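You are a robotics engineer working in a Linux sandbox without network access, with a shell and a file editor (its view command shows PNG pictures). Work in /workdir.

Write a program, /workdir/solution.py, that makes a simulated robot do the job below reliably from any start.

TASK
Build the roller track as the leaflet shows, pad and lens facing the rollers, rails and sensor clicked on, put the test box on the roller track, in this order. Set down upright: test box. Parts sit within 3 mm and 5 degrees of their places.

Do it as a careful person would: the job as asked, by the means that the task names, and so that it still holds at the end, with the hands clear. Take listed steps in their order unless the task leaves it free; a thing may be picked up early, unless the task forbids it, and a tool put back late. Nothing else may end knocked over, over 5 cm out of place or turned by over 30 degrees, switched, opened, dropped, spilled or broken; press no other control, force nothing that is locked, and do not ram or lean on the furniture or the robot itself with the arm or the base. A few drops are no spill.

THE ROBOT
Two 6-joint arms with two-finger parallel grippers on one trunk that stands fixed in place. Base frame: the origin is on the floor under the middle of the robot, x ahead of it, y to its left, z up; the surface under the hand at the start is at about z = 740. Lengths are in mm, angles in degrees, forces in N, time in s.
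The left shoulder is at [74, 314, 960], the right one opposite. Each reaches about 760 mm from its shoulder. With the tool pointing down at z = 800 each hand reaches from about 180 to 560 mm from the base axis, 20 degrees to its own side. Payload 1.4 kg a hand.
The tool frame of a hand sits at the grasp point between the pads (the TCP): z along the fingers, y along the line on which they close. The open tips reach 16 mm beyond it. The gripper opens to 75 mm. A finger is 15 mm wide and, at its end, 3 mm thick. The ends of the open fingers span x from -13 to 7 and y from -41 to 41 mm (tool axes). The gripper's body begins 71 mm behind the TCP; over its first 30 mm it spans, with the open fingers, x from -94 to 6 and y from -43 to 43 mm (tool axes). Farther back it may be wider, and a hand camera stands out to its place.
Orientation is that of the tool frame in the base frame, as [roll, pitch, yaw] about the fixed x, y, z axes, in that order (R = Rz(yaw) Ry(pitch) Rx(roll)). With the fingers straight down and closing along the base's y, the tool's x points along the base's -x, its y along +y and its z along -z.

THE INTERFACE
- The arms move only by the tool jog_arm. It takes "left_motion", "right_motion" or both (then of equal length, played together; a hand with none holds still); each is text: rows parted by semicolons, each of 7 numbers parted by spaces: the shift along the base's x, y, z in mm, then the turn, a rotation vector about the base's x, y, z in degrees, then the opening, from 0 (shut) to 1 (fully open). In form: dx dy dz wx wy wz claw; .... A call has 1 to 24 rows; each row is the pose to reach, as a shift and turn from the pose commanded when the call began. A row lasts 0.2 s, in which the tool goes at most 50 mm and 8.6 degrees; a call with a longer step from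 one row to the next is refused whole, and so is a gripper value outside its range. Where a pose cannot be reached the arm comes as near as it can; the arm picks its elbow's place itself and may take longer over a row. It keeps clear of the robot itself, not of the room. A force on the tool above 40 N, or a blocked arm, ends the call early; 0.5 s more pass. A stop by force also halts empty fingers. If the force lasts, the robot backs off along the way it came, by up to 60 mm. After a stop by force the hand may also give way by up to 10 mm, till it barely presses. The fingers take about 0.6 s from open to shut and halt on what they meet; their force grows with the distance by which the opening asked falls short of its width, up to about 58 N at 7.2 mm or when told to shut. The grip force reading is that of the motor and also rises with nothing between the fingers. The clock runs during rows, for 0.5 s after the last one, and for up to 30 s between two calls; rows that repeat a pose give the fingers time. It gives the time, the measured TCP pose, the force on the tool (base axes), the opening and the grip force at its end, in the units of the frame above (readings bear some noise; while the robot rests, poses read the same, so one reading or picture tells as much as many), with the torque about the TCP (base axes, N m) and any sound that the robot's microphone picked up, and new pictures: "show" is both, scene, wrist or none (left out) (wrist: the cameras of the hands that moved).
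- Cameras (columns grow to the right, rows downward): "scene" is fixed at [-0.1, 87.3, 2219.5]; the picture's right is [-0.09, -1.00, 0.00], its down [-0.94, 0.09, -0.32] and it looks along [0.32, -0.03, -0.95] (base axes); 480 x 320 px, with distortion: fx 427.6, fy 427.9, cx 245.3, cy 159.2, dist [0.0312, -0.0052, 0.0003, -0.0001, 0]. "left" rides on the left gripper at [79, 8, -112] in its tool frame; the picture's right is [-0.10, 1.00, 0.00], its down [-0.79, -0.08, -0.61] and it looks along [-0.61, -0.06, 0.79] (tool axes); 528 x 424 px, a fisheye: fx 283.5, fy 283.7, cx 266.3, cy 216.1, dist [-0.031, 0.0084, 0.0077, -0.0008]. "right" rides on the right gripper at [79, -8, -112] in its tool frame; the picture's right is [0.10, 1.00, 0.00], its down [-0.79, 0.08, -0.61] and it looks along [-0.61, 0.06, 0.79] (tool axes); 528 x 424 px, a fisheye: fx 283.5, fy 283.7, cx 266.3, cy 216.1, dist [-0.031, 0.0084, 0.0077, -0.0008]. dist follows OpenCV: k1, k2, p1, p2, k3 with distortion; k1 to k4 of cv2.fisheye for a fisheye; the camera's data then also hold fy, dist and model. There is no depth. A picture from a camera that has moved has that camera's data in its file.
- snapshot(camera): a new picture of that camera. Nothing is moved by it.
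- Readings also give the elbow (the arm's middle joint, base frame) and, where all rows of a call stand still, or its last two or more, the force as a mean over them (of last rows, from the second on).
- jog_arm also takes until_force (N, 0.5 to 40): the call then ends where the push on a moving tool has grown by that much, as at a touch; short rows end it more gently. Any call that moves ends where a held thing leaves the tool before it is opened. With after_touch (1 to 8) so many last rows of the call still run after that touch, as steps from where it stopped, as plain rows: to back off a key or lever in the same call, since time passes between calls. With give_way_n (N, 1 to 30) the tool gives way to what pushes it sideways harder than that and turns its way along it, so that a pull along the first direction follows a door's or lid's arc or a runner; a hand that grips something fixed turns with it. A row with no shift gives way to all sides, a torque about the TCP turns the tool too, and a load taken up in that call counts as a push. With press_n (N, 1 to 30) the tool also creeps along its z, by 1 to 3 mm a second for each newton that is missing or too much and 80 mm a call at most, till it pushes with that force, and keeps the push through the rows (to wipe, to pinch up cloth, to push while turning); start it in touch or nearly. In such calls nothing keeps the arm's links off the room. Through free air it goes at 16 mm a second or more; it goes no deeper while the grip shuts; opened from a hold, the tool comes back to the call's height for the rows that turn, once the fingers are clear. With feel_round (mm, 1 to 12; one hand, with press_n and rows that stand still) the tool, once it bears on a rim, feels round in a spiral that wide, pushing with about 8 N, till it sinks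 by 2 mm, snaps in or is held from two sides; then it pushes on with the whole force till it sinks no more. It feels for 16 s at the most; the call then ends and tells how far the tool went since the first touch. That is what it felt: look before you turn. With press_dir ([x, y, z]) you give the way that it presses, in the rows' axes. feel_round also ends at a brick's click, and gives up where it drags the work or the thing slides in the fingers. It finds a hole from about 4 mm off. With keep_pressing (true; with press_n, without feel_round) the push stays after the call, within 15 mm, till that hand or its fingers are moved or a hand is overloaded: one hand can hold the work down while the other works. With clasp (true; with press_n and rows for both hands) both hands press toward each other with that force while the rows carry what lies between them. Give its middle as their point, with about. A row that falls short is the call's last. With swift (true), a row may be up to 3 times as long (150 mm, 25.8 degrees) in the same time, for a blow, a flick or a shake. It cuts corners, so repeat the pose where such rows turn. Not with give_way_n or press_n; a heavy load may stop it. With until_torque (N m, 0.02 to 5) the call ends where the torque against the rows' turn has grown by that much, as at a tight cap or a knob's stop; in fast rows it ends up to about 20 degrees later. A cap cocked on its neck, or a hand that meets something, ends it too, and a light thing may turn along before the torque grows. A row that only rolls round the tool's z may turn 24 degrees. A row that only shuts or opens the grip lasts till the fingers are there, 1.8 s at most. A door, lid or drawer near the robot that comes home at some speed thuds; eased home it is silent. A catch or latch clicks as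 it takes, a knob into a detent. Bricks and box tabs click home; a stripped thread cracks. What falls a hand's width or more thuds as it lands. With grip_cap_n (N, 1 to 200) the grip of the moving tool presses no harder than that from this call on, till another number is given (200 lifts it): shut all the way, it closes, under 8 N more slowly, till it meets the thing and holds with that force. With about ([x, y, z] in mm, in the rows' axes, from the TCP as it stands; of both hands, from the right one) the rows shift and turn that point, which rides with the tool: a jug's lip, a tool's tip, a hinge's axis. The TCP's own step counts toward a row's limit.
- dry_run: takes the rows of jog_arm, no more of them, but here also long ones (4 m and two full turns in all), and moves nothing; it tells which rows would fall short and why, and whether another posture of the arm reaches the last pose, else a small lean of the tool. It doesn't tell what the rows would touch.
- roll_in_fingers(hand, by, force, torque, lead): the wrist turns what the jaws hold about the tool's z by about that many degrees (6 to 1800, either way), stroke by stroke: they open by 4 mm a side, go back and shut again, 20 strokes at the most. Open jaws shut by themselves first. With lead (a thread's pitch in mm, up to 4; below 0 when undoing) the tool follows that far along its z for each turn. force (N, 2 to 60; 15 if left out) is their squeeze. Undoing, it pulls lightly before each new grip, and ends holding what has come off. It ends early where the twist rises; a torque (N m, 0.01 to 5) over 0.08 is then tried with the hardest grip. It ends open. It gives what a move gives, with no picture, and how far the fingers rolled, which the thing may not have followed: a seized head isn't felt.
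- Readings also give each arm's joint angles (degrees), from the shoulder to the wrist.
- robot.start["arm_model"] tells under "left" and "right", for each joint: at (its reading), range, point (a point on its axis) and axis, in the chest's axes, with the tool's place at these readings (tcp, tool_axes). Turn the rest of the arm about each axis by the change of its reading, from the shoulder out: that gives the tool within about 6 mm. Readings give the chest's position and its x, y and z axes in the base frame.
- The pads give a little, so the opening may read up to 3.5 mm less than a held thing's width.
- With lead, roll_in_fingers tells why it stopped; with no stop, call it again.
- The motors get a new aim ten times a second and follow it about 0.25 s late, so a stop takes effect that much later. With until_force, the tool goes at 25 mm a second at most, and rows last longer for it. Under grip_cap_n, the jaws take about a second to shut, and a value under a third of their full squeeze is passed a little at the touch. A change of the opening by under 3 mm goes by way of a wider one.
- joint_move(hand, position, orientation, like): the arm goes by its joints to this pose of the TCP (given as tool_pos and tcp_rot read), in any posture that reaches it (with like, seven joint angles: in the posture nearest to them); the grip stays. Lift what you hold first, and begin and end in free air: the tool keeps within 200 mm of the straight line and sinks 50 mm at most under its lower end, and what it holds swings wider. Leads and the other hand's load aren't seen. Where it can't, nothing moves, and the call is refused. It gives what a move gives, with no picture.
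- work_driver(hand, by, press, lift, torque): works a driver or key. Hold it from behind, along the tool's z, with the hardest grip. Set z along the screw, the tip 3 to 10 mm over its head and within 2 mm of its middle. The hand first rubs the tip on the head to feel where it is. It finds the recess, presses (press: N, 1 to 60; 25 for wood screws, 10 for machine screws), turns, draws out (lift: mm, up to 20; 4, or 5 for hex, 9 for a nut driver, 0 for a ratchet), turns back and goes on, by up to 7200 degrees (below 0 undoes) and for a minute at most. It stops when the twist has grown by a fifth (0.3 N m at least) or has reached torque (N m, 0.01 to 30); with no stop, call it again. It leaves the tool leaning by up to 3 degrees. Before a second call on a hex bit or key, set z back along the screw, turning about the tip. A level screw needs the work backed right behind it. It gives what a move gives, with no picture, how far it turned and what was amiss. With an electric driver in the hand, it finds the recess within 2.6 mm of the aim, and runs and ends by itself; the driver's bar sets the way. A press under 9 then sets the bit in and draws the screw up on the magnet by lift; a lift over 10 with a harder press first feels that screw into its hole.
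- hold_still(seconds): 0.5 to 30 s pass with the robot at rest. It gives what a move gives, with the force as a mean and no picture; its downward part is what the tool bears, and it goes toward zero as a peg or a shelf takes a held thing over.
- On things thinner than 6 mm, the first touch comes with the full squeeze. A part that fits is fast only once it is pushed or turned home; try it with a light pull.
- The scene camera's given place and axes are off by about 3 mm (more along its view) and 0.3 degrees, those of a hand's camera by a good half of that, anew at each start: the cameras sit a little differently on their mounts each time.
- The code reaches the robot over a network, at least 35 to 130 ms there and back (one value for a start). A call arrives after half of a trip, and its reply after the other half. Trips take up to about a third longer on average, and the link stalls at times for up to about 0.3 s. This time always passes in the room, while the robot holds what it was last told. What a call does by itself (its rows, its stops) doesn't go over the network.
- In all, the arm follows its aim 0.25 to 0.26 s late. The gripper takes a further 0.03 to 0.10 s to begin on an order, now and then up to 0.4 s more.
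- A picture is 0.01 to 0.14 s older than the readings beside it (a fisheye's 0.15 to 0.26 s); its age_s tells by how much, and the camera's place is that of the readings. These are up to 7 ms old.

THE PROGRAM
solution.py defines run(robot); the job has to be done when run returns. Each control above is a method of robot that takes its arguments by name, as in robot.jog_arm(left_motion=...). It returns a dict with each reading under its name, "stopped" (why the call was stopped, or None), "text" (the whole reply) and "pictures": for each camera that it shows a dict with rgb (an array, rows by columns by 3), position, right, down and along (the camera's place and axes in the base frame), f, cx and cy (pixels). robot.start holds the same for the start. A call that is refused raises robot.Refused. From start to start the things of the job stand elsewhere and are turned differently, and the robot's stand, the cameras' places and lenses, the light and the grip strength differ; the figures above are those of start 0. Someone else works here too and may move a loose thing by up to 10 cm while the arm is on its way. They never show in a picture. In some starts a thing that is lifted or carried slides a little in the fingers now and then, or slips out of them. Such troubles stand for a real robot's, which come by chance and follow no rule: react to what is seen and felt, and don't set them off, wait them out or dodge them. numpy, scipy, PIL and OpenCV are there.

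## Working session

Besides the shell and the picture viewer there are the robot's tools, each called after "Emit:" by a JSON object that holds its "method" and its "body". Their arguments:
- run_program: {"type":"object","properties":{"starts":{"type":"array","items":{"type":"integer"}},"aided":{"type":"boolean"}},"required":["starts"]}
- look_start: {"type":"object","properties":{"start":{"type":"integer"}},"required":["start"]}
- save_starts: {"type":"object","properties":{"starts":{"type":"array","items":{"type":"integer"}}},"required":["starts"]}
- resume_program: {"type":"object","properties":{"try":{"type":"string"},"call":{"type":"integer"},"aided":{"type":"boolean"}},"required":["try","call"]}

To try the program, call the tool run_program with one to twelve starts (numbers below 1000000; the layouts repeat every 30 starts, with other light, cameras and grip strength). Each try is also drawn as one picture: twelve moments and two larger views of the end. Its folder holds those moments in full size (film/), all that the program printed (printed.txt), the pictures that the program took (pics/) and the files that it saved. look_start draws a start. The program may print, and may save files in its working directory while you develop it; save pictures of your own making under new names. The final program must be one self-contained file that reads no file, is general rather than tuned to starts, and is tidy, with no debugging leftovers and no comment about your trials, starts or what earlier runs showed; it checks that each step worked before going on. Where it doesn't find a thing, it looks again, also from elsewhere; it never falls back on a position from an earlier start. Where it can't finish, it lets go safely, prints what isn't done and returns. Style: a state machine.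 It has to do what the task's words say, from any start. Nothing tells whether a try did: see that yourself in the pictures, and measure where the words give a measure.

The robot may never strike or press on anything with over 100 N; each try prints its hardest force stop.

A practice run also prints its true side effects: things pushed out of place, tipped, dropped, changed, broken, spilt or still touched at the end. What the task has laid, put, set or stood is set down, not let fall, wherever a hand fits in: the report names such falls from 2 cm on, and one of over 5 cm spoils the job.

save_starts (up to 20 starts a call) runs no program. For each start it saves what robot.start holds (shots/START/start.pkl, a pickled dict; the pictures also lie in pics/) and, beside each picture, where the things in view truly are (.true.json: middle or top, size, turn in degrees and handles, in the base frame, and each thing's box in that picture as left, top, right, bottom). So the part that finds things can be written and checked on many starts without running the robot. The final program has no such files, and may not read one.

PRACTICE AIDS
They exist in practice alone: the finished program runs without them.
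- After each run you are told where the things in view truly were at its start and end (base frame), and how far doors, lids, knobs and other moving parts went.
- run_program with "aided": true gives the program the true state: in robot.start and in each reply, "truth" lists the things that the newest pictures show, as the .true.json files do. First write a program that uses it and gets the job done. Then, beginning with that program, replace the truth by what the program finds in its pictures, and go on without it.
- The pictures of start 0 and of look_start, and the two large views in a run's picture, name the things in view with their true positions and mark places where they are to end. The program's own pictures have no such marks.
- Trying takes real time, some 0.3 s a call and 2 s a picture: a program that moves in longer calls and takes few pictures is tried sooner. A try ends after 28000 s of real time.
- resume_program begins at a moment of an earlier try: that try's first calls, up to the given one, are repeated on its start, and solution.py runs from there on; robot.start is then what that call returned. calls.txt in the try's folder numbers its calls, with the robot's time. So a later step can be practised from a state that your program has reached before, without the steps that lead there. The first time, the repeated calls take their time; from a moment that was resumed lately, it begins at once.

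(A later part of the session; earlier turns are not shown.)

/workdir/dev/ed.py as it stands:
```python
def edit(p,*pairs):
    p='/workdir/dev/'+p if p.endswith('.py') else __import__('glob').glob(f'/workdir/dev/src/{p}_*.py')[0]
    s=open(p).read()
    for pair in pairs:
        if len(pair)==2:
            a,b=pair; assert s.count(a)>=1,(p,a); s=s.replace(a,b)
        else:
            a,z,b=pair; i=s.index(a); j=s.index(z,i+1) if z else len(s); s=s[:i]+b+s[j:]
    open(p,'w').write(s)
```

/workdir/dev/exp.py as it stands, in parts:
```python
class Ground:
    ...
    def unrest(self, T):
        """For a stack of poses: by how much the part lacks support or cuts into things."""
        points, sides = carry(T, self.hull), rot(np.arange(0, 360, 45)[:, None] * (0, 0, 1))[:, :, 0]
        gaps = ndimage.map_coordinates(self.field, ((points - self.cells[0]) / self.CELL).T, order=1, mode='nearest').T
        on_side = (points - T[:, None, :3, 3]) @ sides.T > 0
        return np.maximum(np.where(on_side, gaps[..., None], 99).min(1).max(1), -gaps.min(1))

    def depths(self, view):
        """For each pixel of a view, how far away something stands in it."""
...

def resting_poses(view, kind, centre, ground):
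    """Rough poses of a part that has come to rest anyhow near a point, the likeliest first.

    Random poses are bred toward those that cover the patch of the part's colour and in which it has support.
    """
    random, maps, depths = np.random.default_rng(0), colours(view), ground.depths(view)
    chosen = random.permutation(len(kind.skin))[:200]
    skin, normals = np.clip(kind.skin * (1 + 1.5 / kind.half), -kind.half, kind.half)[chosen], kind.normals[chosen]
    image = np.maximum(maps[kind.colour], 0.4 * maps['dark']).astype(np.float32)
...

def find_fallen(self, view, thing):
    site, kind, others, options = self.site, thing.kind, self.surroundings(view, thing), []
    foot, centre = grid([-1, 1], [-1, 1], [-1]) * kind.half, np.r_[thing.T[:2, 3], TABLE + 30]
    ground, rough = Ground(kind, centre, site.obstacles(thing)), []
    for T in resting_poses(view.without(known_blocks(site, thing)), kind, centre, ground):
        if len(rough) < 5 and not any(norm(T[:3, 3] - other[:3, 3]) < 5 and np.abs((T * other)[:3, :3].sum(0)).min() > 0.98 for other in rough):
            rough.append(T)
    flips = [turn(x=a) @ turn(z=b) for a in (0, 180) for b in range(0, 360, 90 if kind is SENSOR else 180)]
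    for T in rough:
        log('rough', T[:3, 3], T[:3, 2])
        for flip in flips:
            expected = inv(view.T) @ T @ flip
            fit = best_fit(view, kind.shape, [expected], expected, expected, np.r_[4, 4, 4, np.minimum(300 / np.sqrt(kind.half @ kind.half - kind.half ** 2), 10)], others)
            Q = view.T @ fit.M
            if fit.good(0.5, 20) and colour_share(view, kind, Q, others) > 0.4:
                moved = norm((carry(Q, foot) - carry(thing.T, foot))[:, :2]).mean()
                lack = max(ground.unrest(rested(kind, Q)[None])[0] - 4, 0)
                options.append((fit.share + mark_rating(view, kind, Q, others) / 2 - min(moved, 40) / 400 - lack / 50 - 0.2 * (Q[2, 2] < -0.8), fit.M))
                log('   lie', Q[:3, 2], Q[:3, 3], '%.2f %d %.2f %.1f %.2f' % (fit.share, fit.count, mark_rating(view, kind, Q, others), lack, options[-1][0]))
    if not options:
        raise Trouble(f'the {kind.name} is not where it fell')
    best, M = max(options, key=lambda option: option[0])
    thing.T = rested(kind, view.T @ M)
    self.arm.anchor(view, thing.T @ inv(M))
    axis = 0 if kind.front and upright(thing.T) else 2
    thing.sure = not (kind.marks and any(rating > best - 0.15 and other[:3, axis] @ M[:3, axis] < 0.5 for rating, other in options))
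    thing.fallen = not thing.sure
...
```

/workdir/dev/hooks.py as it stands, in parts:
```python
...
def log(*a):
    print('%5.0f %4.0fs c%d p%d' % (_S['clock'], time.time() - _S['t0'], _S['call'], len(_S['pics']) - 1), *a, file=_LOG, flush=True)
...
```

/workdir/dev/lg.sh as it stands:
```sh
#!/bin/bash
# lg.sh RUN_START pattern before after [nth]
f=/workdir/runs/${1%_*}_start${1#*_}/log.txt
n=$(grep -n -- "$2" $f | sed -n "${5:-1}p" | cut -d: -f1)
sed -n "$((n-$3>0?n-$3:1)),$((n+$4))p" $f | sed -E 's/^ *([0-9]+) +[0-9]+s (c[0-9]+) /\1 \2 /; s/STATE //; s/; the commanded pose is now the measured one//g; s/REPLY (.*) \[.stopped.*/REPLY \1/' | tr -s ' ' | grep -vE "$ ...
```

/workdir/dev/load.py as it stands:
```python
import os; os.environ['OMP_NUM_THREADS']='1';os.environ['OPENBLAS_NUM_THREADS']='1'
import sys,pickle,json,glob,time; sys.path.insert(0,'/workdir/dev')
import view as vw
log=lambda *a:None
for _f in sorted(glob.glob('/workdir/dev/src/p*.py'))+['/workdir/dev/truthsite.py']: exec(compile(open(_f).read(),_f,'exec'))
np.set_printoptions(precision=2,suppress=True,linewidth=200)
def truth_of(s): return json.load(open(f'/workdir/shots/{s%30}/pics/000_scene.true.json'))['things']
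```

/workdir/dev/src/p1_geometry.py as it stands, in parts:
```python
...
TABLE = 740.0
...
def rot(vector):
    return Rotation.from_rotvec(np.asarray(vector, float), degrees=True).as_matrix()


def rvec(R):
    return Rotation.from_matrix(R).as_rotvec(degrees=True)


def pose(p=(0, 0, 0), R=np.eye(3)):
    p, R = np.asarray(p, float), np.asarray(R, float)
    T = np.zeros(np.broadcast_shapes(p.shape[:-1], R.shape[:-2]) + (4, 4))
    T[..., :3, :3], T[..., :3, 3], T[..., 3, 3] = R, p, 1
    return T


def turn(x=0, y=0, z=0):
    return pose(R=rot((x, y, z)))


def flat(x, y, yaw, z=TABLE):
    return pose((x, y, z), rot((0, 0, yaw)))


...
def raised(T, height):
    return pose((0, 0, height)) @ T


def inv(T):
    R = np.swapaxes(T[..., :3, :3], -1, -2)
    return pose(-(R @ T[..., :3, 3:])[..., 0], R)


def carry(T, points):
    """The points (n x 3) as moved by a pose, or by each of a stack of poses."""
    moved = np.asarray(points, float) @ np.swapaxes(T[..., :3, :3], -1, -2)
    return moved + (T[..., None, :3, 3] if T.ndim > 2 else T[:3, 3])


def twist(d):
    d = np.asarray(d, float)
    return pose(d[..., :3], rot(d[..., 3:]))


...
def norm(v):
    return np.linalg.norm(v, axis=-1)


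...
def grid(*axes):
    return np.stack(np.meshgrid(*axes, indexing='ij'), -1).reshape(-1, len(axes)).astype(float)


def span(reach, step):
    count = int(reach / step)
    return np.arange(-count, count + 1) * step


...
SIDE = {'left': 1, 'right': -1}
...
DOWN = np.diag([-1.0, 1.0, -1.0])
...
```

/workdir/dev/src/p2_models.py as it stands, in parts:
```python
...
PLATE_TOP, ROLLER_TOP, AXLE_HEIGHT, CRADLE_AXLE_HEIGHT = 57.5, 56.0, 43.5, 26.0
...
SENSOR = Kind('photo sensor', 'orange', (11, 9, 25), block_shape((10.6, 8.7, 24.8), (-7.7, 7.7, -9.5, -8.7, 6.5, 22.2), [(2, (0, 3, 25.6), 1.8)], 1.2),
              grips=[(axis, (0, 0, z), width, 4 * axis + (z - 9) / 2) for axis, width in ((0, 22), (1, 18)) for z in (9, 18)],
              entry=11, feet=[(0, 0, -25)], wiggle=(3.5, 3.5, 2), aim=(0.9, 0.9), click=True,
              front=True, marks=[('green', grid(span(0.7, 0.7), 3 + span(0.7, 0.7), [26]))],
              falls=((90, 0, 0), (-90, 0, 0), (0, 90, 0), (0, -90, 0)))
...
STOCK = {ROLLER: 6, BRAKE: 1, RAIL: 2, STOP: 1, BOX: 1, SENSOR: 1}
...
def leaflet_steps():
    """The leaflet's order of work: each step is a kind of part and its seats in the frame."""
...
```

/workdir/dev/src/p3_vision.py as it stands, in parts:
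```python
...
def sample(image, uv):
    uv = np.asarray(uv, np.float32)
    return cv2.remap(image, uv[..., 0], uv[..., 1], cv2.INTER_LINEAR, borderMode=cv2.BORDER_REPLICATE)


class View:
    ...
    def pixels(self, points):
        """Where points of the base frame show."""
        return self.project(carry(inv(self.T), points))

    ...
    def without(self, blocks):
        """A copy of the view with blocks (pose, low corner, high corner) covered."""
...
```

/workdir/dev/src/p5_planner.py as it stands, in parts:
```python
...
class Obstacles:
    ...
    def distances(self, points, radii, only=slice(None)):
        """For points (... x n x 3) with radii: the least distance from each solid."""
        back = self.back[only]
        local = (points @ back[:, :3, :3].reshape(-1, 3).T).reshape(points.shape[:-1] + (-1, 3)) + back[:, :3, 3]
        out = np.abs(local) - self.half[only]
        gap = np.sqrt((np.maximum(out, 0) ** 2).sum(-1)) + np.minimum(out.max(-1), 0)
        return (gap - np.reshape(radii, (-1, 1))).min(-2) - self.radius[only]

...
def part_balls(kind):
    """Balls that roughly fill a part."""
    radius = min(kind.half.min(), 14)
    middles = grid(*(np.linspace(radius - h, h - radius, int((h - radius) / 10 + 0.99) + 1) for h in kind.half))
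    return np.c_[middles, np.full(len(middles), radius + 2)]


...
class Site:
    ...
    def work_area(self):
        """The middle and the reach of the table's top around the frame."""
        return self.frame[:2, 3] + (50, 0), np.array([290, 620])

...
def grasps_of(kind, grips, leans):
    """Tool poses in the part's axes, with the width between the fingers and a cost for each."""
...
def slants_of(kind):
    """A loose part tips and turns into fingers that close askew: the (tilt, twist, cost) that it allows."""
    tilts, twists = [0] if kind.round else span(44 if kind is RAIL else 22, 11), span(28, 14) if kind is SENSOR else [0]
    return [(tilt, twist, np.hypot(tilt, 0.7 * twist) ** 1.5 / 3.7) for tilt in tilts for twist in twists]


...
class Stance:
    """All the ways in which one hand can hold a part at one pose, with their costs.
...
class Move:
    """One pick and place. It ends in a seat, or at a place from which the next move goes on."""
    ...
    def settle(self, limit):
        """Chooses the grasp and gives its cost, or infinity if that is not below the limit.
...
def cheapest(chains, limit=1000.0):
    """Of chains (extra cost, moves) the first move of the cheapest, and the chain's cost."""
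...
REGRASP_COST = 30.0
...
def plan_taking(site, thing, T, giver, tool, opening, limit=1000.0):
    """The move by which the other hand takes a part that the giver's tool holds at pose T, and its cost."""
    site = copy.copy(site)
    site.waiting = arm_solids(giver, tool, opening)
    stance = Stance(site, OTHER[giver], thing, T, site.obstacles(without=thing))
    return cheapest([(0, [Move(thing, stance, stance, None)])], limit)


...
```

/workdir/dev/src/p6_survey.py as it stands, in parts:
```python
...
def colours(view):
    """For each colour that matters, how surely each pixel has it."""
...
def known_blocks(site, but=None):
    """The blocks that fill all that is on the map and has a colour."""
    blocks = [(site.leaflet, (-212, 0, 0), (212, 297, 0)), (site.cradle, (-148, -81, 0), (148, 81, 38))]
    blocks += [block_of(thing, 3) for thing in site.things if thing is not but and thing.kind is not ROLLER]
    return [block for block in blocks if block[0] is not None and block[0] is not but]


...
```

```bash
cd /workdir/dev; X='colour|fit n|hover|down|feet' W=170 ./lg.sh 025_123 "grip is" 12 175 | grep -vE "choose|judge|verify|bring$|grasp$|align$|release$"; tail -3 ../runs/019_start70/printed.txt
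```

```text
382 c241 p60 approach guide rail right seat [247.8 -71.6 753. ] [472.4 -44. 811. ] tool [ 0. 0.1 -1. ] [ 0. 0.1 -1. ] grasp [30. 0. 8.] [-0.1 0. -1. ]
398 c251 p62 PRINT grasp: the grip is 0.0 mm wide, not 14
398 c251 p62 recover
400 c253 p62 look_again
428 c263 p64 lie [ 0.9 -0.5 0. ] [216.3 -69.1 747.7] 0.68 0.00 0.0 0.58
428 c263 p64 lie [-0.9 0.5 -0. ] [216.1 -69.3 747.9] 0.65 0.00 0.0 0.58
428 c263 p64 lie [-0.9 0.5 -0. ] [221.7 -58.6 747.8] 0.62 0.00 0.0 0.52
428 c263 p64 lie [ 0.9 -0.5 0. ] [216.2 -69.2 747.8] 0.67 0.00 0.0 0.57
428 c263 p64 righting 57.63025733075262
428 c263 p64 approach guide rail left via [216.3 -69.1 747. ] [300. 0. 950.] tool [-0.1 -0.2 -1. ] [ 0.1 -0.7 -0.7] grasp [50. 12. 0.] [-0.3 -1. 0. ]
454 c277 p67 offer
458 c280 p68 reach_over
458 c280 p68 approach guide rail right via [310.2 -3.1 932.3] [310.2 -3.1 932.3] tool [-0.3 0.7 -0.7] [-0.3 0.7 -0.7] grasp [30. 0. 8.] [-0.1 0. -1. ]
471 c290 p70 take_over
494 c303 p72 lie [0. 0. 1.] [ 404.8 -399.9 752.5] 0.86 0.00 0.0 0.85
494 c303 p72 lie [0. 0. 1.] [ 404.8 -399.9 752.5] 0.86 0.00 0.0 0.76
494 c303 p72 lie [-1. -0. 0.] [ 410.8 -418.6 748.2] 0.64 0.00 0.0 0.54
494 c303 p72 lie [-1. -0. 0.] [ 410.8 -418.6 748.2] 0.64 0.00 0.0 0.56
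494 c303 p72 seated [-6.1 0.6 0. 0. 0. 0.1]
494 c303 p72 approach guide rail right seat [ 404.8 -399.9 753. ] [472.4 -44. 811. ] tool [ 0. -0.1 -1. ] [ 0. 0.1 -1. ] grasp [30. 0. 8.] [-0.1 0. -1. ]
525 c321 p76 find_pins
533 c324 p77 click_home
546 c330 p77 press_home
559 c339 p79 press 4 [-4.5 -0.5 -3. -0.5 1.1 0. ]
561 c340 p79 press 8 [-4.8 -0.8 -3.4 -0.4 1.2 -0.2]
562 c341 p79 press 12 [-5.3 -0.3 -3.8 -0.3 1. -0.1]
564 c342 p79 press 16 [-5.7 0.4 -4.7 -0.4 1.3 0. ]
565 c343 p79 press 20 [-5.7 -0.8 -5.6 -0.5 1.6 -0.1]
566 c344 p79 press 24 [-5.7 -0.7 -6.1 -0.6 1.8 -0.1]
572 c349 p80 seated [-0.3 -0.1 -1. -0.8 0. 0.1]
572 c349 p80 approach guide rail left seat [353.4 141.2 753. ] [338.4 -43.6 811. ] tool [ 0.1 -0. -1. ] [-0. -0.1 -1. ] grasp [-15. 0. 8.] [-0.1 0. -1. ]
585 c353 p81 approach guide rail left seat [318. 146. 753.] [338.4 -43.6 811. ] tool [-0.1 0. -1. ] [ 0. 0.1 -1. ] grasp [-60. 0. 8.] [-0.1 0. -1. ]
approach: the end stop is not where it was
inspect: the end stop is not where it was
Not done: end stop, photo sensor, test box
```

```bash
cd /workdir/dev; python3 - <<'EOF'
from ed import edit
edit('exp.py',('def resting_poses','def find_fallen','''def tiles_of(half):
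    """The middles of tiles that cover a block, and their outward normals times their areas."""
    counts = np.clip(np.rint(half / 2.5), 3, 16).astype(int)
    steps = [(2 * np.arange(n) + 1 - n) / n * h for n, h in zip(counts, half)]
    middles = np.vstack([grid(*steps[:axis], [-half[axis], half[axis]], *steps[axis + 1:]) for axis in range(3)])
    return middles, np.trunc(middles / half) * counts / half


def resting_poses(view, image, kind, centre, ground):
    """Rough poses of a part that has come to rest anyhow near a point, with their scores, the best first.

    Random poses are bred toward those that cover the most of an image and in which the part has support.
    """
    random, depths, (tiles, faces) = np.random.default_rng(0), ground.depths(view), tiles_of(kind.half)

    def cover(T):
        points = carry(T, tiles)
        rays, uv = view.T[:3, 3] - points, view.pixels(points)
        areas = np.maximum((rays @ T[:, :3, :3] * faces).sum(-1), 0) / norm(rays) ** 3
        return (sample(image, uv) * (norm(rays) < sample(depths, uv) + 12) * areas).sum(-1)

    herd = []
    for lie, (low, high, slant) in product(kind.lies[:2] + kind.lies[3:4], ((0, 0, 0), (ROLLER_TOP, ROLLER_TOP, 0), (10, 35, 1.5), (35, 65, 1.5))):
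        places = (*centre[:2], TABLE) + random.uniform((-130, -130, low), (130, 130, high), (3000, 3))
        tilts = slant * kind.stride[3:] * random.normal(size=(3000, 3))
        T = pose(places, rot(random.uniform(0, 360, (3000, 1)) * (0, 0, 1))) @ lie @ pose(R=rot(tilts))
        herd += list(T[np.argsort(-cover(T))[:2]])
    herd, variance = np.array(herd), np.tile(np.diag(kind.stride ** 2), (len(herd), 1, 1))
    for strictness in np.geomspace(0.003, 0.03, 24):
        steps = random.normal(size=(len(herd), 70, 6)) @ np.linalg.cholesky(variance).swapaxes(1, 2)
        T = (herd[:, None] @ twist(steps)).reshape(-1, 4, 4)
        covers = cover(T)
        scores = (covers / max(covers.max(), 1e-9) - strictness * np.maximum(ground.unrest(T) - 2, 0)).reshape(len(herd), -1)
        elite = np.take_along_axis(steps, np.argsort(-scores)[:, :10, None], 1)
        herd, variance = herd @ twist(elite.mean(1)), 0.55 * variance + 0.045 * elite.swapaxes(1, 2) @ elite
    log(np.sort(scores.max(1))[::-1])
    return sorted(zip(scores.max(1), herd), key=lambda found: -found[0])


for k in STOCK: k.stride = np.r_[12, 12, 12, np.minimum(800 / np.sqrt(k.half @ k.half - k.half ** 2), 25)]
'''),
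('    for T in resting_poses','    flips =','''    maps, unknown = colours(view), view.without(known_blocks(site, thing)).free
    image = np.minimum(np.maximum(maps[kind.colour], 0.4 * maps['dark']) - 0.4, 0.1 + unknown) * view.free
    image = np.pad(cv2.GaussianBlur(image.astype(np.float32), (0, 0), 1.5)[1:-1, 1:-1], 1)
    for score, T in resting_poses(view, image, kind, centre, ground):
        if len(rough) < 5 and not any(norm(T[:3, 3] - other[:3, 3]) < 5 and np.abs((T * other)[:3, :3].sum(0)).min() > 0.98 for _, other in rough):
            rough.append((score, T))
'''),
("    for T in rough:\n        log('rough', ","    for score, T in rough:\n        log('rough', round(score, 2), "),
("fit.share + mark","score / 2 + fit.share + mark"),
(" - 0.2 * (Q[2, 2] < -0.8)"," + 0.1 * Q[:3, 2] @ thing.T[:3, 2]"),
("np.r_[4, 4, 4, np.minimum(300 / np.sqrt(kind.half @ kind.half - kind.half ** 2), 10)]","kind.stride / 3"))
EOF
time timeout 200 env V=1 python3 tfall2.py 023_30005:63 023_30003:101 023_30029:55 | grep -v colour | awk '!/lie/ || NR%4==0'
```

```text
Traceback (most recent call last):
  File "/workdir/dev/tfall2.py", line 28, in <module>
    R=list(map(test,C)) if os.environ.get('V') else Pool(2).map(test,C,1)
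      ~~~~^^^^^^^^^^^^^
  File "/workdir/dev/tfall2.py", line 17, in test
    try: w.find_fallen(v,th)
         ~~~~~~~~~~~~~^^^^^^
  File "<string>", line 80, in find_fallen
  File "<string>", line 63, in resting_poses
  File "/workdir/dev/src/p1_geometry.py", line 77, in twist
    return pose(d[..., :3], rot(d[..., 3:]))
                            ~~~^^^^^^^^^^^^
  File "/workdir/dev/src/p1_geometry.py", line 30, in rot
    return Rotation.from_rotvec(np.asarray(vector, float), degrees=True).as_matrix()
           ~~~~~~~~~~~~~~~~~~~~^^^^^^^^^^^^^^^^^^^^^^^^^^^^^^^^^^^^^^^^^
  File "scipy/spatial/transform/_rotation.pyx", line 1280, in scipy.spatial.transform._rotation.Rotation.from_rotvec
ValueError: Expected `rot_vec` to have shape (3,) or (N, 3), got (16, 70, 3)

real	0m11.852s
user	0m8.551s
sys	0m0.952s
```

```bash
cd /workdir/dev; python3 - <<'EOF'
from ed import edit
edit('p1',("    return Rotation.from_rotvec(np.asarray(vector, float), degrees=True).as_matrix()\n","    vector = np.asarray(vector, float)\n    return Rotation.from_rotvec(vector.reshape(-1, 3), degrees=True).as_matrix().reshape(vector.shape + (3,))\n"))
EOF
time timeout 200 env V=1 python3 tfall2.py 023_30005:63 023_30003:101 023_30029:55 | grep -v colour | awk '!/lie/ || NR%4==0'
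```

```text
[1.   0.99 0.99 0.99 0.98 0.98 0.98 0.97 0.94 0.92 0.87 0.86 0.79 0.79 0.78 0.78]
rough 1.0 [477.59 -10.12 800.46] [ 0.53 -0.38 -0.76]
   lie [ 0.57 -0.39 -0.72] [482.9  -11.12 793.45] 0.84 309 0.00 3.6 1.10
rough 0.99 [480.71 -11.76 796.51] [-0.51  0.34  0.79]
   lie [-0.53  0.34  0.77] [484.44 -14.71 790.38] 0.81 286 0.00 1.3 1.25
rough 0.98 [483.13 -17.67 793.59] [-0.52  0.16  0.84]
   lie [ 0.59 -0.16 -0.79] [485.03 -21.54 790.83] 0.86 303 0.00 0.0 1.17
rough 0.94 [473.09 -22.25 808.25] [ 0.61  0.06 -0.79]
   lie [-0.61 -0.06  0.79] [474.48 -25.38 805.  ] 0.68 352 0.00 0.0 1.13
rough 0.92 [493.03 -28.72 784.21] [ 0.67 -0.26 -0.7 ]
   lie [ 0.61 -0.25 -0.76] [492.7  -25.   781.61] 0.86 378 0.00 0.2 1.14
[1.   1.   1.   1.   1.   1.   0.99 0.99 0.99 0.99 0.78 0.78 0.76 0.72 0.68 0.56]
rough 1.0 [579.43 -63.92 789.95] [ 0.67 -0.31  0.67]
   lie [-0.68  0.33 -0.65] [582.66 -60.67 789.35] 0.78 345 0.00 0.0 1.12
rough 0.99 [586.85 -60.93 782.97] [ 0.62 -0.27  0.73]
   lie [-0.71  0.36 -0.61] [587.87 -59.37 782.87] 0.80 485 0.00 0.0 1.13
rough 0.99 [585.16 -61.19 783.25] [-0.78  0.48 -0.39]
   lie [-0.74  0.41 -0.53] [586.84 -59.27 783.37] 0.81 514 0.00 0.0 1.15
rough 0.78 [605.14 -64.96 756.27] [-0.87  0.5   0.02]
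   lie [-0.82  0.52  0.23] [604.57 -67.06 756.68] 0.77 373 0.00 0.9 1.06
rough 0.76 [604.25 -70.81 752.4 ] [ 0.87 -0.48  0.14]
   lie [-0.78  0.42 -0.47] [601.96 -69.94 755.62] 0.76 345 0.00 2.0 0.95
[1.   1.   1.   0.99 0.99 0.99 0.98 0.97 0.82 0.82 0.8  0.8  0.8  0.79 0.78 0.78]
rough 1.0 [513.57  92.43 791.41] [ 0.66 -0.3   0.69]
   lie [ 0.66 -0.3   0.68] [518.07  93.14 790.33] 0.64 436 0.00 0.0 1.11
rough 0.99 [518.14  90.42 786.61] [-0.67  0.3  -0.68]
   lie [-0.68  0.32 -0.65] [523.22  88.8  781.13] 0.73 438 0.00 1.4 1.04
rough 0.98 [515.71  89.82 788.87] [ 0.72 -0.66 -0.22]
   lie [-0.67  0.68  0.31] [519.14  93.43 787.66] 0.81 528 0.00 0.0 1.24
rough 0.97 [512.46  92.74 792.03] [-0.03  0.35  0.94]
   lie [ 0.09 -0.37 -0.93] [516.84  93.16 789.7 ] 0.75 466 0.00 0.0 1.04
rough 0.82 [481.66  60.85 808.09] [-0.43 -0.1   0.9 ]
   lie [-0.38 -0.13  0.92] [486.22  63.18 807.78] 0.60 460 0.00 0.0 1.00
ok  023_30003 101 guide rail err [-4. -1.  4.] z 788 tilt 35/135 yaw 86/82 True 17.1s
BAD 023_30005 63 guide rail err [-0.  0. -0.] z 783 tilt 53/74 yaw -127/-128 True 18.1s
ok  023_30029 55 guide rail err [ 1. -2. -2.] z 790 tilt 72/108 yaw -130/-131 True 17.6s
3 ok 2 miss 0
real	1m1.600s
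user	0m46.721s
sys	0m3.750s
```

```bash
cd /workdir/dev; sed -i 's/for b in (0, 180)\]/for b in (0, 180)[:1 + kind.front]]/' exp.py; cp -r src /tmp/src_028; nohup python3 tfall2.py all > /tmp/fall_new.txt 2>&1 &
sleep 560; cat /tmp/fall_new.txt
```

```text
(no output)
```

```bash
sleep 200; cat /tmp/fall_new.txt | cut -c1-130
```

```text
(no output)
```

```bash
cd /workdir/dev; python3 - <<'EOF'
from ed import edit
edit('p5',
('def lying_grips','def slants_of','''def lying_grips(kind):
    """Grips on a part that lies on its side: the sensor is taken by its sides, the others by top and bottom."""
    axes, depth = np.eye(3), np.maximum(19 - kind.half, kind.half - 14)
    if kind is SENSOR:
        return [(1 - up, side * depth[up] * axes[up] + (0, 0, 12), 2 * kind.half[1 - up], 0) for up in (0, 1) for side in (1, -1)]
    up = kind.half[:2].argmin()
    return [(2, side * depth[up] * axes[up] + along * axes[1 - up], 2 * kind.half[2], (along / 28) ** 2)
            for side in (1, -1) for along in span(kind.half.max() - 15, 50)]


GRASPS = {kind: grasps_of(kind, kind.grips, span(75, 3.75 if kind is SENSOR else 7.5)) for kind in STOCK}
LYING_GRASPS = {kind: grasps_of(kind, lying_grips(kind), span(135 if kind is SENSOR else 60, 7.5)) for kind in STOCK if kind.falls}


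def grasps_at(kind, T):
    """The grasps that suit a part that is upright, lies on its side or is upside down."""
    tools, widths, costs = GRASPS[kind]
    return LYING_GRASPS[kind] if abs(T[2, 2]) < 0.7 else (turn(x=180 * (T[2, 2] < 0)) @ tools, widths, costs)


'''),
('''        (middle, reach), spots = self.work_area(), []
''','''        middle, spots = self.work_area()[0], []
'''),
('''            within = (np.abs(carry(T, balls[:, :3])[..., :2] - middle) < reach - 15).all((1, 2))
            good = within & (room''','''            good = self.bears(carry(T, balls[:, :3])) & (room'''),
('''    def missing(self):''','''    def bears(self, points):
        """Whether all the points (... x n x 3) are well within the table's edges."""
        middle, reach = self.work_area()
        return (np.abs(points[..., :2] - middle) < reach - 15).all((-1, -2))

    def missing(self):'''),
('def plan_move(site, things, seat, aside=False):\n    """The next move that brings one of the things to the seat; with aside, only to a free spot."""\n    direct, stances = [], {}',
 'def plan_move(site, things, seat=None):\n    """The next move that brings one of the things to the seat, or None. Without a seat it is put by at a free spot."""\n    direct, stances = [], {}\n    seat, aside = (dict(leaflet_steps())[things[0].kind][0], True) if seat is None else (seat, False)'),
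('''    if limit < REGRASP_COST:
        return best, limit
''','''    if limit < REGRASP_COST:
        return best
'''),
('''    detour, cost = cheapest(chains, limit)
    return (detour, cost) if detour else (best, limit)
''','''    return cheapest(chains, limit)[0] or best
'''),
('def picking_cost','def gets_hemmed_in','''def pickings(site, thing, T, obstacles, slants=((0, 0, 0),)):
    """For each hand, a move that only grips a part at pose T."""
    stances = [Stance(site, hand, thing, T, obstacles, slants, grasps_at(thing.kind, T)) for hand in SIDE]
    return [Move(thing, stance, stance, None) for stance in stances]


def picking_cost(site, thing):
    moves = pickings(site, thing, thing.T, site.obstacles(without=thing), slants_of(thing.kind))
    return cheapest([(0, [move]) for move in moves])[1] / 2


'''),
('def plan_righting','def parking','''def moves_from(site, thing, grasps, slants=((0, 0, 0),)):
    """A function that gives each hand's move of a part from where it is to a pose."""
    obstacles = site.obstacles(without=thing)
    starts = [Stance(site, hand, thing, thing.T, obstacles, slants, grasps) for hand in SIDE]
    return lambda T: [Move(thing, start, Stance(site, start.hand, thing, T, obstacles, grasps=grasps), None) for start in starts]


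def plan_standing(site, thing):
    """The move by which one hand stands the sensor up, or first lays it where there is more room for that."""
    moves_to, spots = moves_from(site, thing, LYING_GRASPS[SENSOR], slants_of(SENSOR)), site.spots(thing)
    lie = raised(SENSOR.nearest_side(thing.T), -SENSOR.half[2])
    direct, _ = cheapest([(crowding, [move]) for T, crowding in spots for move in moves_to(T)], RISK / 2)
    return direct or cheapest([(crowding, [move, Move(thing, move.end, then.end, None)])
                               for T, crowding in spots for move, then in zip(moves_to(T @ lie), moves_to(T))], RISK)[0]


def plan_offering(site, thing):
    """The move that holds a toppled part out half upright, for the other hand to take."""
    moves_to, best, limit = moves_from(site, thing, LYING_GRASPS[thing.kind]), None, RISK
    half_way = pose(R=rot(rvec(thing.kind.nearest_side(thing.T)[:3, :3]) / 2))
    offers = [move for x, yaw in grid([300, 380], range(0, 360, 15)) for move in moves_to(flat(x, 0, yaw, TABLE + 210) @ half_way)]
    for move in sorted(offers, key=Move.bound):
        cost = move.settle(limit)
        if cost < limit:
            taking, more = plan_taking(site, thing, move.place, move.hand, move.place @ move.grasp, move.opening, limit - cost)
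            if taking:
                best, limit = move, cost + more
    log('   righting', limit)
    return best


def plan_tipping(site, thing):
    """The move that lets a part that is upside down tip onto its side, from just over the table."""
    kind, obstacles, chains = thing.kind, site.obstacles(without=thing), []
    moves_to = moves_from(site, thing, grasps_at(kind, turn(x=180)))
    spots = sorted(site.spots(thing), key=lambda spot: 30 * spot[1] + norm(spot[0][:3, 3] - HANDY))
    for (T, crowding), fall, lie in ((spot, *side) for spot in spots[:60] for side in zip(kind.falls, kind.lies[1:])):
        ground, lean = raised(T, -kind.half[2]), turn(*np.sign(fall) * 130)
        lean = raised(lean, 10 - carry(lean, kind.skin)[:, 2].min())
        chains += [(3 * crowding, list(pair)) for pair in product(moves_to(ground @ lean), pickings(site, thing, ground @ lie, obstacles))]
    return cheapest(chains)[0]


def plan_dragging(site, thing):
    """The move by which shut fingertips draw a part to where it can be gripped, or at least has more room."""
    kind, obstacles, balls, chains = thing.kind, site.obstacles(without=thing), part_balls(thing.kind), []
    axis = np.abs(thing.T[2, :3]).argmax()
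    top, length = np.eye(3)[axis] * np.sign(thing.T[2, axis]) * kind.half, np.eye(3)[kind.half.argmax()]
    along, yaw, lean = grid(span(kind.half.max() - 30, 40), range(0, 360, 30), span(45, 15)).T[..., None]
    tips = pose(carry(thing.T, top + along * length), rot(yaw * (0, 0, 1)) @ rot(lean * (0, 1, 0)) @ DOWN)
    moves_to = moves_from(site, thing, (inv(thing.T) @ tips @ inv(SHUT_TIPS), np.zeros(len(tips)), np.abs(along[:, 0]) / 8))
    for yaw, distance in grid(range(0, 360, 30), [30, 60, 100, 150]):
        way = pose(np.outer(np.linspace(0, distance, 12), rot((0, 0, yaw))[0])) @ thing.T
        room = obstacles.distances(carry(way, balls[:, :3]), balls[:, 3], slice(1, None)).min(1)
        if room.min() > min(room[0], 3) - 2 and site.bears(carry(way[-1], balls[:, :3])):
            moves, hope = moves_to(way[-1]), min(room[-1], 50) - norm(way[-1, :3, 3] - HANDY) / 4
            chains += [(distance / 15, list(pair)) for pair in product(moves, pickings(site, thing, way[-1], obstacles))]
            chains += [(RISK - hope, [move]) for move in moves]
    return cheapest(chains)[0]


def plan_rescue(site, thing):
    """The next move that helps a part that has toppled or leans back on its foot, or None."""
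    up = thing.T[2, 2]
    return (up > 0.5 and plan_move(site, [thing]) or up < -0.5 and plan_tipping(site, thing)
            or abs(up) < 0.9 and (plan_standing if thing.kind is SENSOR else plan_offering)(site, thing)
            or plan_dragging(site, thing))


'''),
('REGRASP_COST = 30.0\n','REGRASP_COST = 30.0\nRISK = 250.0    # the cost from which a grip on a toppled part is not tried\nHANDY = np.array([330, 0, TABLE])\n'),
("    if thing.kind is not XX","") if 0 else ("    def totals(self):","""    def in_the_air(self):
        return self.rest[2, 3] > TABLE + 150

    def totals(self):"""),
)
edit('p2',
("    def nearest_lie(self, T):\n","""    def nearest_side(self, T):
        return max(self.lies[1:], key=lambda lie: lie[2, :3] @ T[2, :3])

    def nearest_lie(self, T):
"""),
("GAZE = np","SHUT_TIPS = pose((0, 0, 18))\nGAZE = np"),
("rings=[(2, (x, 0, 13), 3.85) for x in (-105, 105)] * 2","rings=[(2, (x, 0, z), 3.85) for x in (-105, 105) for z in (-13, 13)] * 2"),
)
EOF
cat /tmp/fall_new.txt | cut -c1-130
```

```text
(no output)
```

```bash
sleep 120; cat /tmp/fall_new.txt | cut -c1-130; top -bn1 | head -10 | tail -4
```

```text
ok  020_30044 7 guide rail err [-1.  0.  0.] z 753 tilt 0/0 yaw -95/-95 True 24.4s
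ok  020_30070 7 end stop err [-1. -1. -2.] z 749 tilt 90/90 yaw 16/-164 False 41.2s
ok  020_30070 17 end stop err [ 1. -0.  0.] z 771 tilt 0/0 yaw 0/0 True 42.1s
ok  020_30098 7 photo sensor err [-1. -0.  0.] z 765 tilt 0/0 yaw -40/-39 True 29.8s
ok  020_30134 7 test box err [ 5. -9.  0.] z 775 tilt 0/0 yaw -112/69 True 41.9s
ok  020_30199 7 end stop err [-3. -1. -2.] z 749 tilt 90/90 yaw -23/157 True 36.1s
BAD 020_30199 14 end stop err [-14.  -2.   0.] z 771 tilt 0/0 yaw -180/-179 True 28.5s
ok  022_30044 7 guide rail err [-0. -4.  0.] z 747 tilt 90/90 yaw 90/-90 True 18.1s
ok  022_30044 14 guide rail err [-1.  0.  0.] z 753 tilt 0/0 yaw -88/-88 True 17.2s
ok  022_30098 7 photo sensor err [-1.  0. -0.] z 751 tilt 90/90 yaw 130/139 True 13.9s
BAD 022_30098 11 photo sensor err [  6. -17.  -0.] z 751 tilt 90/90 yaw -140/39 True 20.3s
ok  022_30098 15 photo sensor err [-2. -1.  0.] z 765 tilt 0/0 yaw 35/30 True 20.9s
ok  022_30139 7 test box err [1. 1. 0.] z 767 tilt 90/90 yaw -158/22 True 45.8s
ok  022_30139 17 test box err [-7.  4.  0.] z 775 tilt 0/0 yaw 90/91 True 44.5s
ok  022_30153 7 guide rail err [ 1. -0.  0.] z 747 tilt 90/90 yaw 66/66 True 20.1s
BAD 022_30153 14 guide rail err [-15.   3.   0.] z 753 tilt 0/0 yaw -1/-1 True 17.6s
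ok  022_30231 7 photo sensor err [ 3. -0. -0.] z 751 tilt 90/90 yaw 57/-123 True 21.7s
ok  022_30231 11 photo sensor err [-0. -1.  0.] z 765 tilt 0/0 yaw -89/-90 True 20.5s
ok  022_30240 7 test box err [ 0. -0.  0.] z 767 tilt 90/90 yaw 20/-160 True 42.2s
BAD 022_30240 16 test box err [-1. -0.  0.] z 775 tilt 0/180 yaw 91/-89 True 40.8s
ok  022_89 50 guide rail err [ 1. -1. -1.] z 809 tilt 1/0 yaw -91/-92 True 17.5s
ok  023_30000 70 guide rail err [-0.  1.  0.] z 753 tilt 0/0 yaw 80/-100 True 19.2s
BAD 023_30000 77 guide rail err [ 2.  2. -2.] z 809 tilt 53/92 yaw -103/-101 True 16.8s
ok  023_30003 58 guide rail err [-1. -0.  0.] z 747 tilt 90/90 yaw -108/71 True 17.8s
ok  023_30003 62 guide rail err [ 0. -1.  0.] z 747 tilt 90/90 yaw 72/71 True 16.4s
BAD 023_30003 66 guide rail err [ 5. 18.  0.] z 747 tilt 90/90 yaw -109/71 True 17.6s
ok  023_30003 70 guide rail err [1. 4. 0.] z 747 tilt 90/90 yaw 71/71 True 17.9s
ok  023_30003 74 guide rail err [-1. -1.  0.] z 747 tilt 90/90 yaw 71/71 True 18.4s
ok  023_30003 78 guide rail err [ 0. -1.  0.] z 747 tilt 90/90 yaw 71/71 True 16.9s
BAD 023_30003 82 guide rail err [ 8. 22.  0.] z 747 tilt 90/90 yaw -109/71 True 17.3s
BAD 023_30003 85 guide rail err [-9.  6. 32.] z 747 tilt 114/90 yaw 57/62 True 17.9s
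ok  023_30003 97 guide rail err [-0. -4.  0.] z 753 tilt 0/180 yaw -90/-90 True 16.8s
ok  023_30003 101 guide rail err [-4. -1.  5.] z 788 tilt 39/135 yaw 86/82 True 19.1s
BAD 023_30003 108 guide rail err [119.  42. -36.] z 788 tilt 43/139 yaw -81/83 True 15.6s
ok  023_30003 127 guide rail err [-0.  1.  0.] z 753 tilt 0/0 yaw 0/-180 True 16.4s
BAD 023_30005 63 guide rail err [-5. -1.  5.] z 783 tilt 53/74 yaw -128/-128 True 19.4s
BAD 023_30005 67 guide rail err [2. 5. 0.] z 783 tilt 55/74 yaw -128/-128 True 20.2s
BAD 023_30005 71 guide rail err [-4.  1.  4.] z 783 tilt 61/74 yaw -128/-128 True 20.7s
BAD 023_30005 75 guide rail err [-4.  1.  4.] z 783 tilt 56/74 yaw -128/-128 True 17.2s
BAD 023_30005 151 guide rail err [10. -4. -9.] z 799 tilt 52/69 yaw -111/67 True 17.1s
ok  023_30009 56 guide rail err [ 1.  0. -2.] z 809 tilt 1/0 yaw 87/-93 True 18.8s
ok  023_30009 67 guide rail err [-0. -0.  0.] z 753 tilt 0/0 yaw 92/-88 True 19.1s
ok  023_30009 77 end stop err [ 1. -0.  3.] z 748 tilt 83/84 yaw -85/-85 False 27.6s
ok  023_30009 78 end stop err [ 0. -0.  3.] z 748 tilt 83/84 yaw -85/-85 True 19.5s
ok  023_30009 85 end stop err [-1. -1.  0.] z 771 tilt 0/0 yaw -90/-90 True 30.5s
BAD 023_30009 96 photo sensor err [-18. -19.  44.] z 749 tilt 97/90 yaw 20/-97 False 23.4s
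ok  023_30009 97 photo sensor err [-2.  0.  0.] z 749 tilt 90/90 yaw 84/-97 True 24.2s
ok  023_30009 99 photo sensor err [-3.  0.  2.] z 749 tilt 90/90 yaw -6/-97 False 21.5s
ok  023_30011 61 guide rail err [-2. -1.  2.] z 803 tilt 90/90 yaw 84/-97 True 14.4s
ok  023_30011 68 guide rail err [-3. -1.  0.] z 753 tilt 0/0 yaw 120/120 True 18.6s
ok  023_30011 81 guide rail err [ 1.  0. -1.] z 810 tilt 52/52 yaw -98/81 True 16.7s
ok  023_30014 59 guide rail err [-0.  1. -1.] z 811 tilt 3/2 yaw 107/-73 True 15.8s
ok  023_30014 69 guide rail err [-0. -0.  1.] z 809 tilt 1/0 yaw -92/-92 True 18.9s
ok  023_30014 79 end stop err [ 0. -1. -3.] z 807 tilt 32/33 yaw -91/-91 True 27.8s
ok  023_30014 80 end stop err [-4. -1. -4.] z 807 tilt 153/33 yaw -91/-91 False 19.1s
ok  023_30017 64 guide rail err [ 4. -1. -4.] z 795 tilt 26/26 yaw -100/-101 True 10.6s
ok  023_30020 52 guide rail err [-0. -1. -1.] z 811 tilt 1/1 yaw 52/-128 True 12.8s
ok  023_30020 62 guide rail err [ 0. -0. -0.] z 803 tilt 89/90 yaw -90/90 True 14.0s
ok  023_30020 69 guide rail err [ 0. -1.  0.] z 753 tilt 0/0 yaw 90/90 True 14.6s
ok  023_30020 83 end stop err [-1. -1. -2.] z 749 tilt 90/90 yaw -90/-161 True 25.6s
ok  023_30022 53 guide rail err [ 0.  0. -1.] z 811 tilt 0/0 yaw 108/-72 True 15.3s
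ok  023_30022 65 guide rail err [-1.  0.  0.] z 747 tilt 90/90 yaw 100/-80 True 14.1s
ok  023_30022 84 end stop err [ 0. -1. -2.] z 749 tilt 90/90 yaw -66/-85 True 25.3s
BAD 023_30026 59 guide rail err [ -6. -10.  10.] z 803 tilt 48/90 yaw 92/-89 True 15.6s
ok  023_30026 67 guide rail err [ -1. -13.   0.] z 753 tilt 0/0 yaw 90/-90 True 14.3s
ok  023_30026 79 guide rail err [1. 1. 0.] z 747 tilt 90/90 yaw -94/-94 True 13.7s
BAD 023_30026 87 guide rail err [-14.   2.   0.] z 753 tilt 0/0 yaw 0/0 True 15.7s
ok  023_30026 97 end stop err [-0. -1. -0.] z 820 tilt 16/16 yaw -90/-90 True 22.3s
ok  023_30026 98 end stop err [-1.  2.  2.] z 820 tilt 10/16 yaw -90/-90 True 24.1s
ok  023_30026 99 end stop err [-0. -1. -1.] z 820 tilt 16/16 yaw -90/-90 True 24.5s
ok  023_30026 100 end stop err [-0. -1. -1.] z 820 tilt 16/16 yaw -90/-90 True 23.0s
ok  023_30026 117 photo sensor err [-1.  0.  0.] z 749 tilt 90/90 yaw 130/129 True 15.2s
ok  023_30026 122 photo sensor err [-0. -2.  0.] z 749 tilt 90/90 yaw 150/150 True 15.4s
ok  023_30026 126 photo sensor err [-1. -2.  0.] z 765 tilt 0/0 yaw 88/90 True 16.4s
ok  023_30026 139 test box err [ 3. -0. -4.] z 824 tilt 96/90 yaw -86/94 True 29.3s
ok  023_30026 148 test box err [-0.  1.  0.] z 775 tilt 0/0 yaw -0/0 True 24.6s
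ok  023_30029 55 guide rail err [ 0. -1. -1.] z 790 tilt 72/108 yaw 50/-131 True 11.2s
ok  023_30029 59 guide rail err [ 0. -0. -1.] z 790 tilt 72/108 yaw -130/-131 True 11.0s
ok  023_30029 64 guide rail err [ 1. -4. -2.] z 790 tilt 108/108 yaw 51/-131 True 12.8s
ok  023_30029 68 guide rail err [-1. -1.  0.] z 790 tilt 72/108 yaw -130/-131 True 11.3s
BAD 028_134 62 guide rail err [-8. -0. 11.] z 747 tilt 48/90 yaw -97/-97 True 11.1s
ok  028_134 69 guide rail err [ 0. -0.  0.] z 753 tilt 0/0 yaw -89/-89 True 15.3s
ok  028_135 7 end stop err [ 0.  0. -1.] z 763 tilt 96/89 yaw 123/90 True 17.5s
ok  028_135 13 end stop err [ 0. -0.  1.] z 763 tilt 92/90 yaw 80/89 True 13.3s
ok  028_135 14 end stop err [1. 0. 0.] z 763 tilt 89/90 yaw 86/89 True 22.7s
85 ok 67 miss 0
  PID USER      PR  NI    VIRT    RES    SHR S  %CPU  %MEM     TIME+ COMMAND
    1 root      10 -10   69740  14664   9996 S   0.0   0.4   4:45.21 process_a+
    2 root      20   0       0      0      0 S   0.0   0.0   0:00.01 kthreadd
    3 root      20   0       0      0      0 S   0.0   0.0   0:00.00 pool_work+
```

```bash
cd /workdir/dev; python3 pp.py 022_30240:16:raw 022_30139:17:raw 022_30240:7:raw 028_134:62:raw 023_30003:85:raw 023_30003:108:raw 023_30026:59:raw 023_30000:77:raw 023_30009:96:raw; cp -r src /tmp/src_new; git -C /workdir status >/dev/null 2>&1; V=1 python3 tfall2.py 028_134:62 | grep -v colour | sort -k12 -n | tail -22 | cut -c1-110
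```

```text
   lie [-0.75  0.08 -0.66] [262.9  109.42 753.43] 0.76 504 0.00 6.0 0.85
   lie [-0.83  0.11 -0.54] [262.01 109.55 752.57] 0.76 504 0.00 6.0 0.87
   lie [-0.98  0.21 -0.02] [271.22 110.05 741.58] 0.80 514 0.00 6.0 0.95
   lie [-0.98  0.21 -0.01] [271.1  110.06 741.64] 0.80 514 0.00 6.0 0.96
[1.   1.   1.   1.   1.   1.   1.   1.   1.   1.   1.   0.99 0.98 0.75 0.71 0.64]
   lie [-0.58  0.08  0.81] [261.93 104.32 753.81] 0.52 503 0.00 0.0 1.03
   lie [-0.75  0.09 -0.65] [258.45 104.34 758.19] 0.81 500 0.00 0.4 1.17
   lie [-0.74  0.09 -0.67] [258.71 104.34 757.92] 0.81 500 0.00 0.1 1.18
   lie [-0.83  0.1  -0.55] [257.78 104.39 757.59] 0.82 500 0.00 0.6 1.18
   lie [-0.99  0.12  0.03] [265.41 105.24 748.23] 0.82 514 0.00 0.0 1.23
   lie [ 0.74 -0.08  0.67] [263.07 109.39 753.24] 0.76 504 0.00 6.0 0.99
   lie [ 0.75 -0.08  0.66] [262.9  109.42 753.43] 0.76 504 0.00 6.0 0.99
   lie [ 0.83 -0.11  0.54] [262.   109.54 752.58] 0.76 506 0.00 6.0 0.99
   lie [ 0.97 -0.26 -0.03] [261.99 127.32 756.27] 0.70 514 0.00 6.0 0.84
   lie [ 0.98 -0.21  0.01] [271.1  110.06 741.64] 0.80 514 0.00 6.0 0.97
   lie [ 0.98 -0.21  0.02] [271.22 110.05 741.57] 0.80 514 0.00 6.0 0.97
   lie [-0.55  0.24  0.8 ] [268.56 115.89 746.75] 0.52 518 0.00 6.0 0.76
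   lie [ 0.96 -0.26 -0.04] [261.58 127.66 756.68] 0.70 514 0.00 6.1 0.83
   lie [ 0.75 -0.08  0.66] [258.89 129.66 761.69] 0.75 506 0.00 6.5 0.94
   lie [-0.76  0.08 -0.65] [258.65 129.98 762.  ] 0.75 506 0.00 6.9 0.81
   lie [ 0.82 -0.11  0.55] [258.07 130.65 761.58] 0.75 506 0.00 7.2 0.92
   lie [ 0.54 -0.25 -0.8 ] [268.55 116.03 746.8 ] 0.52 518 0.00 6.0 0.59
```

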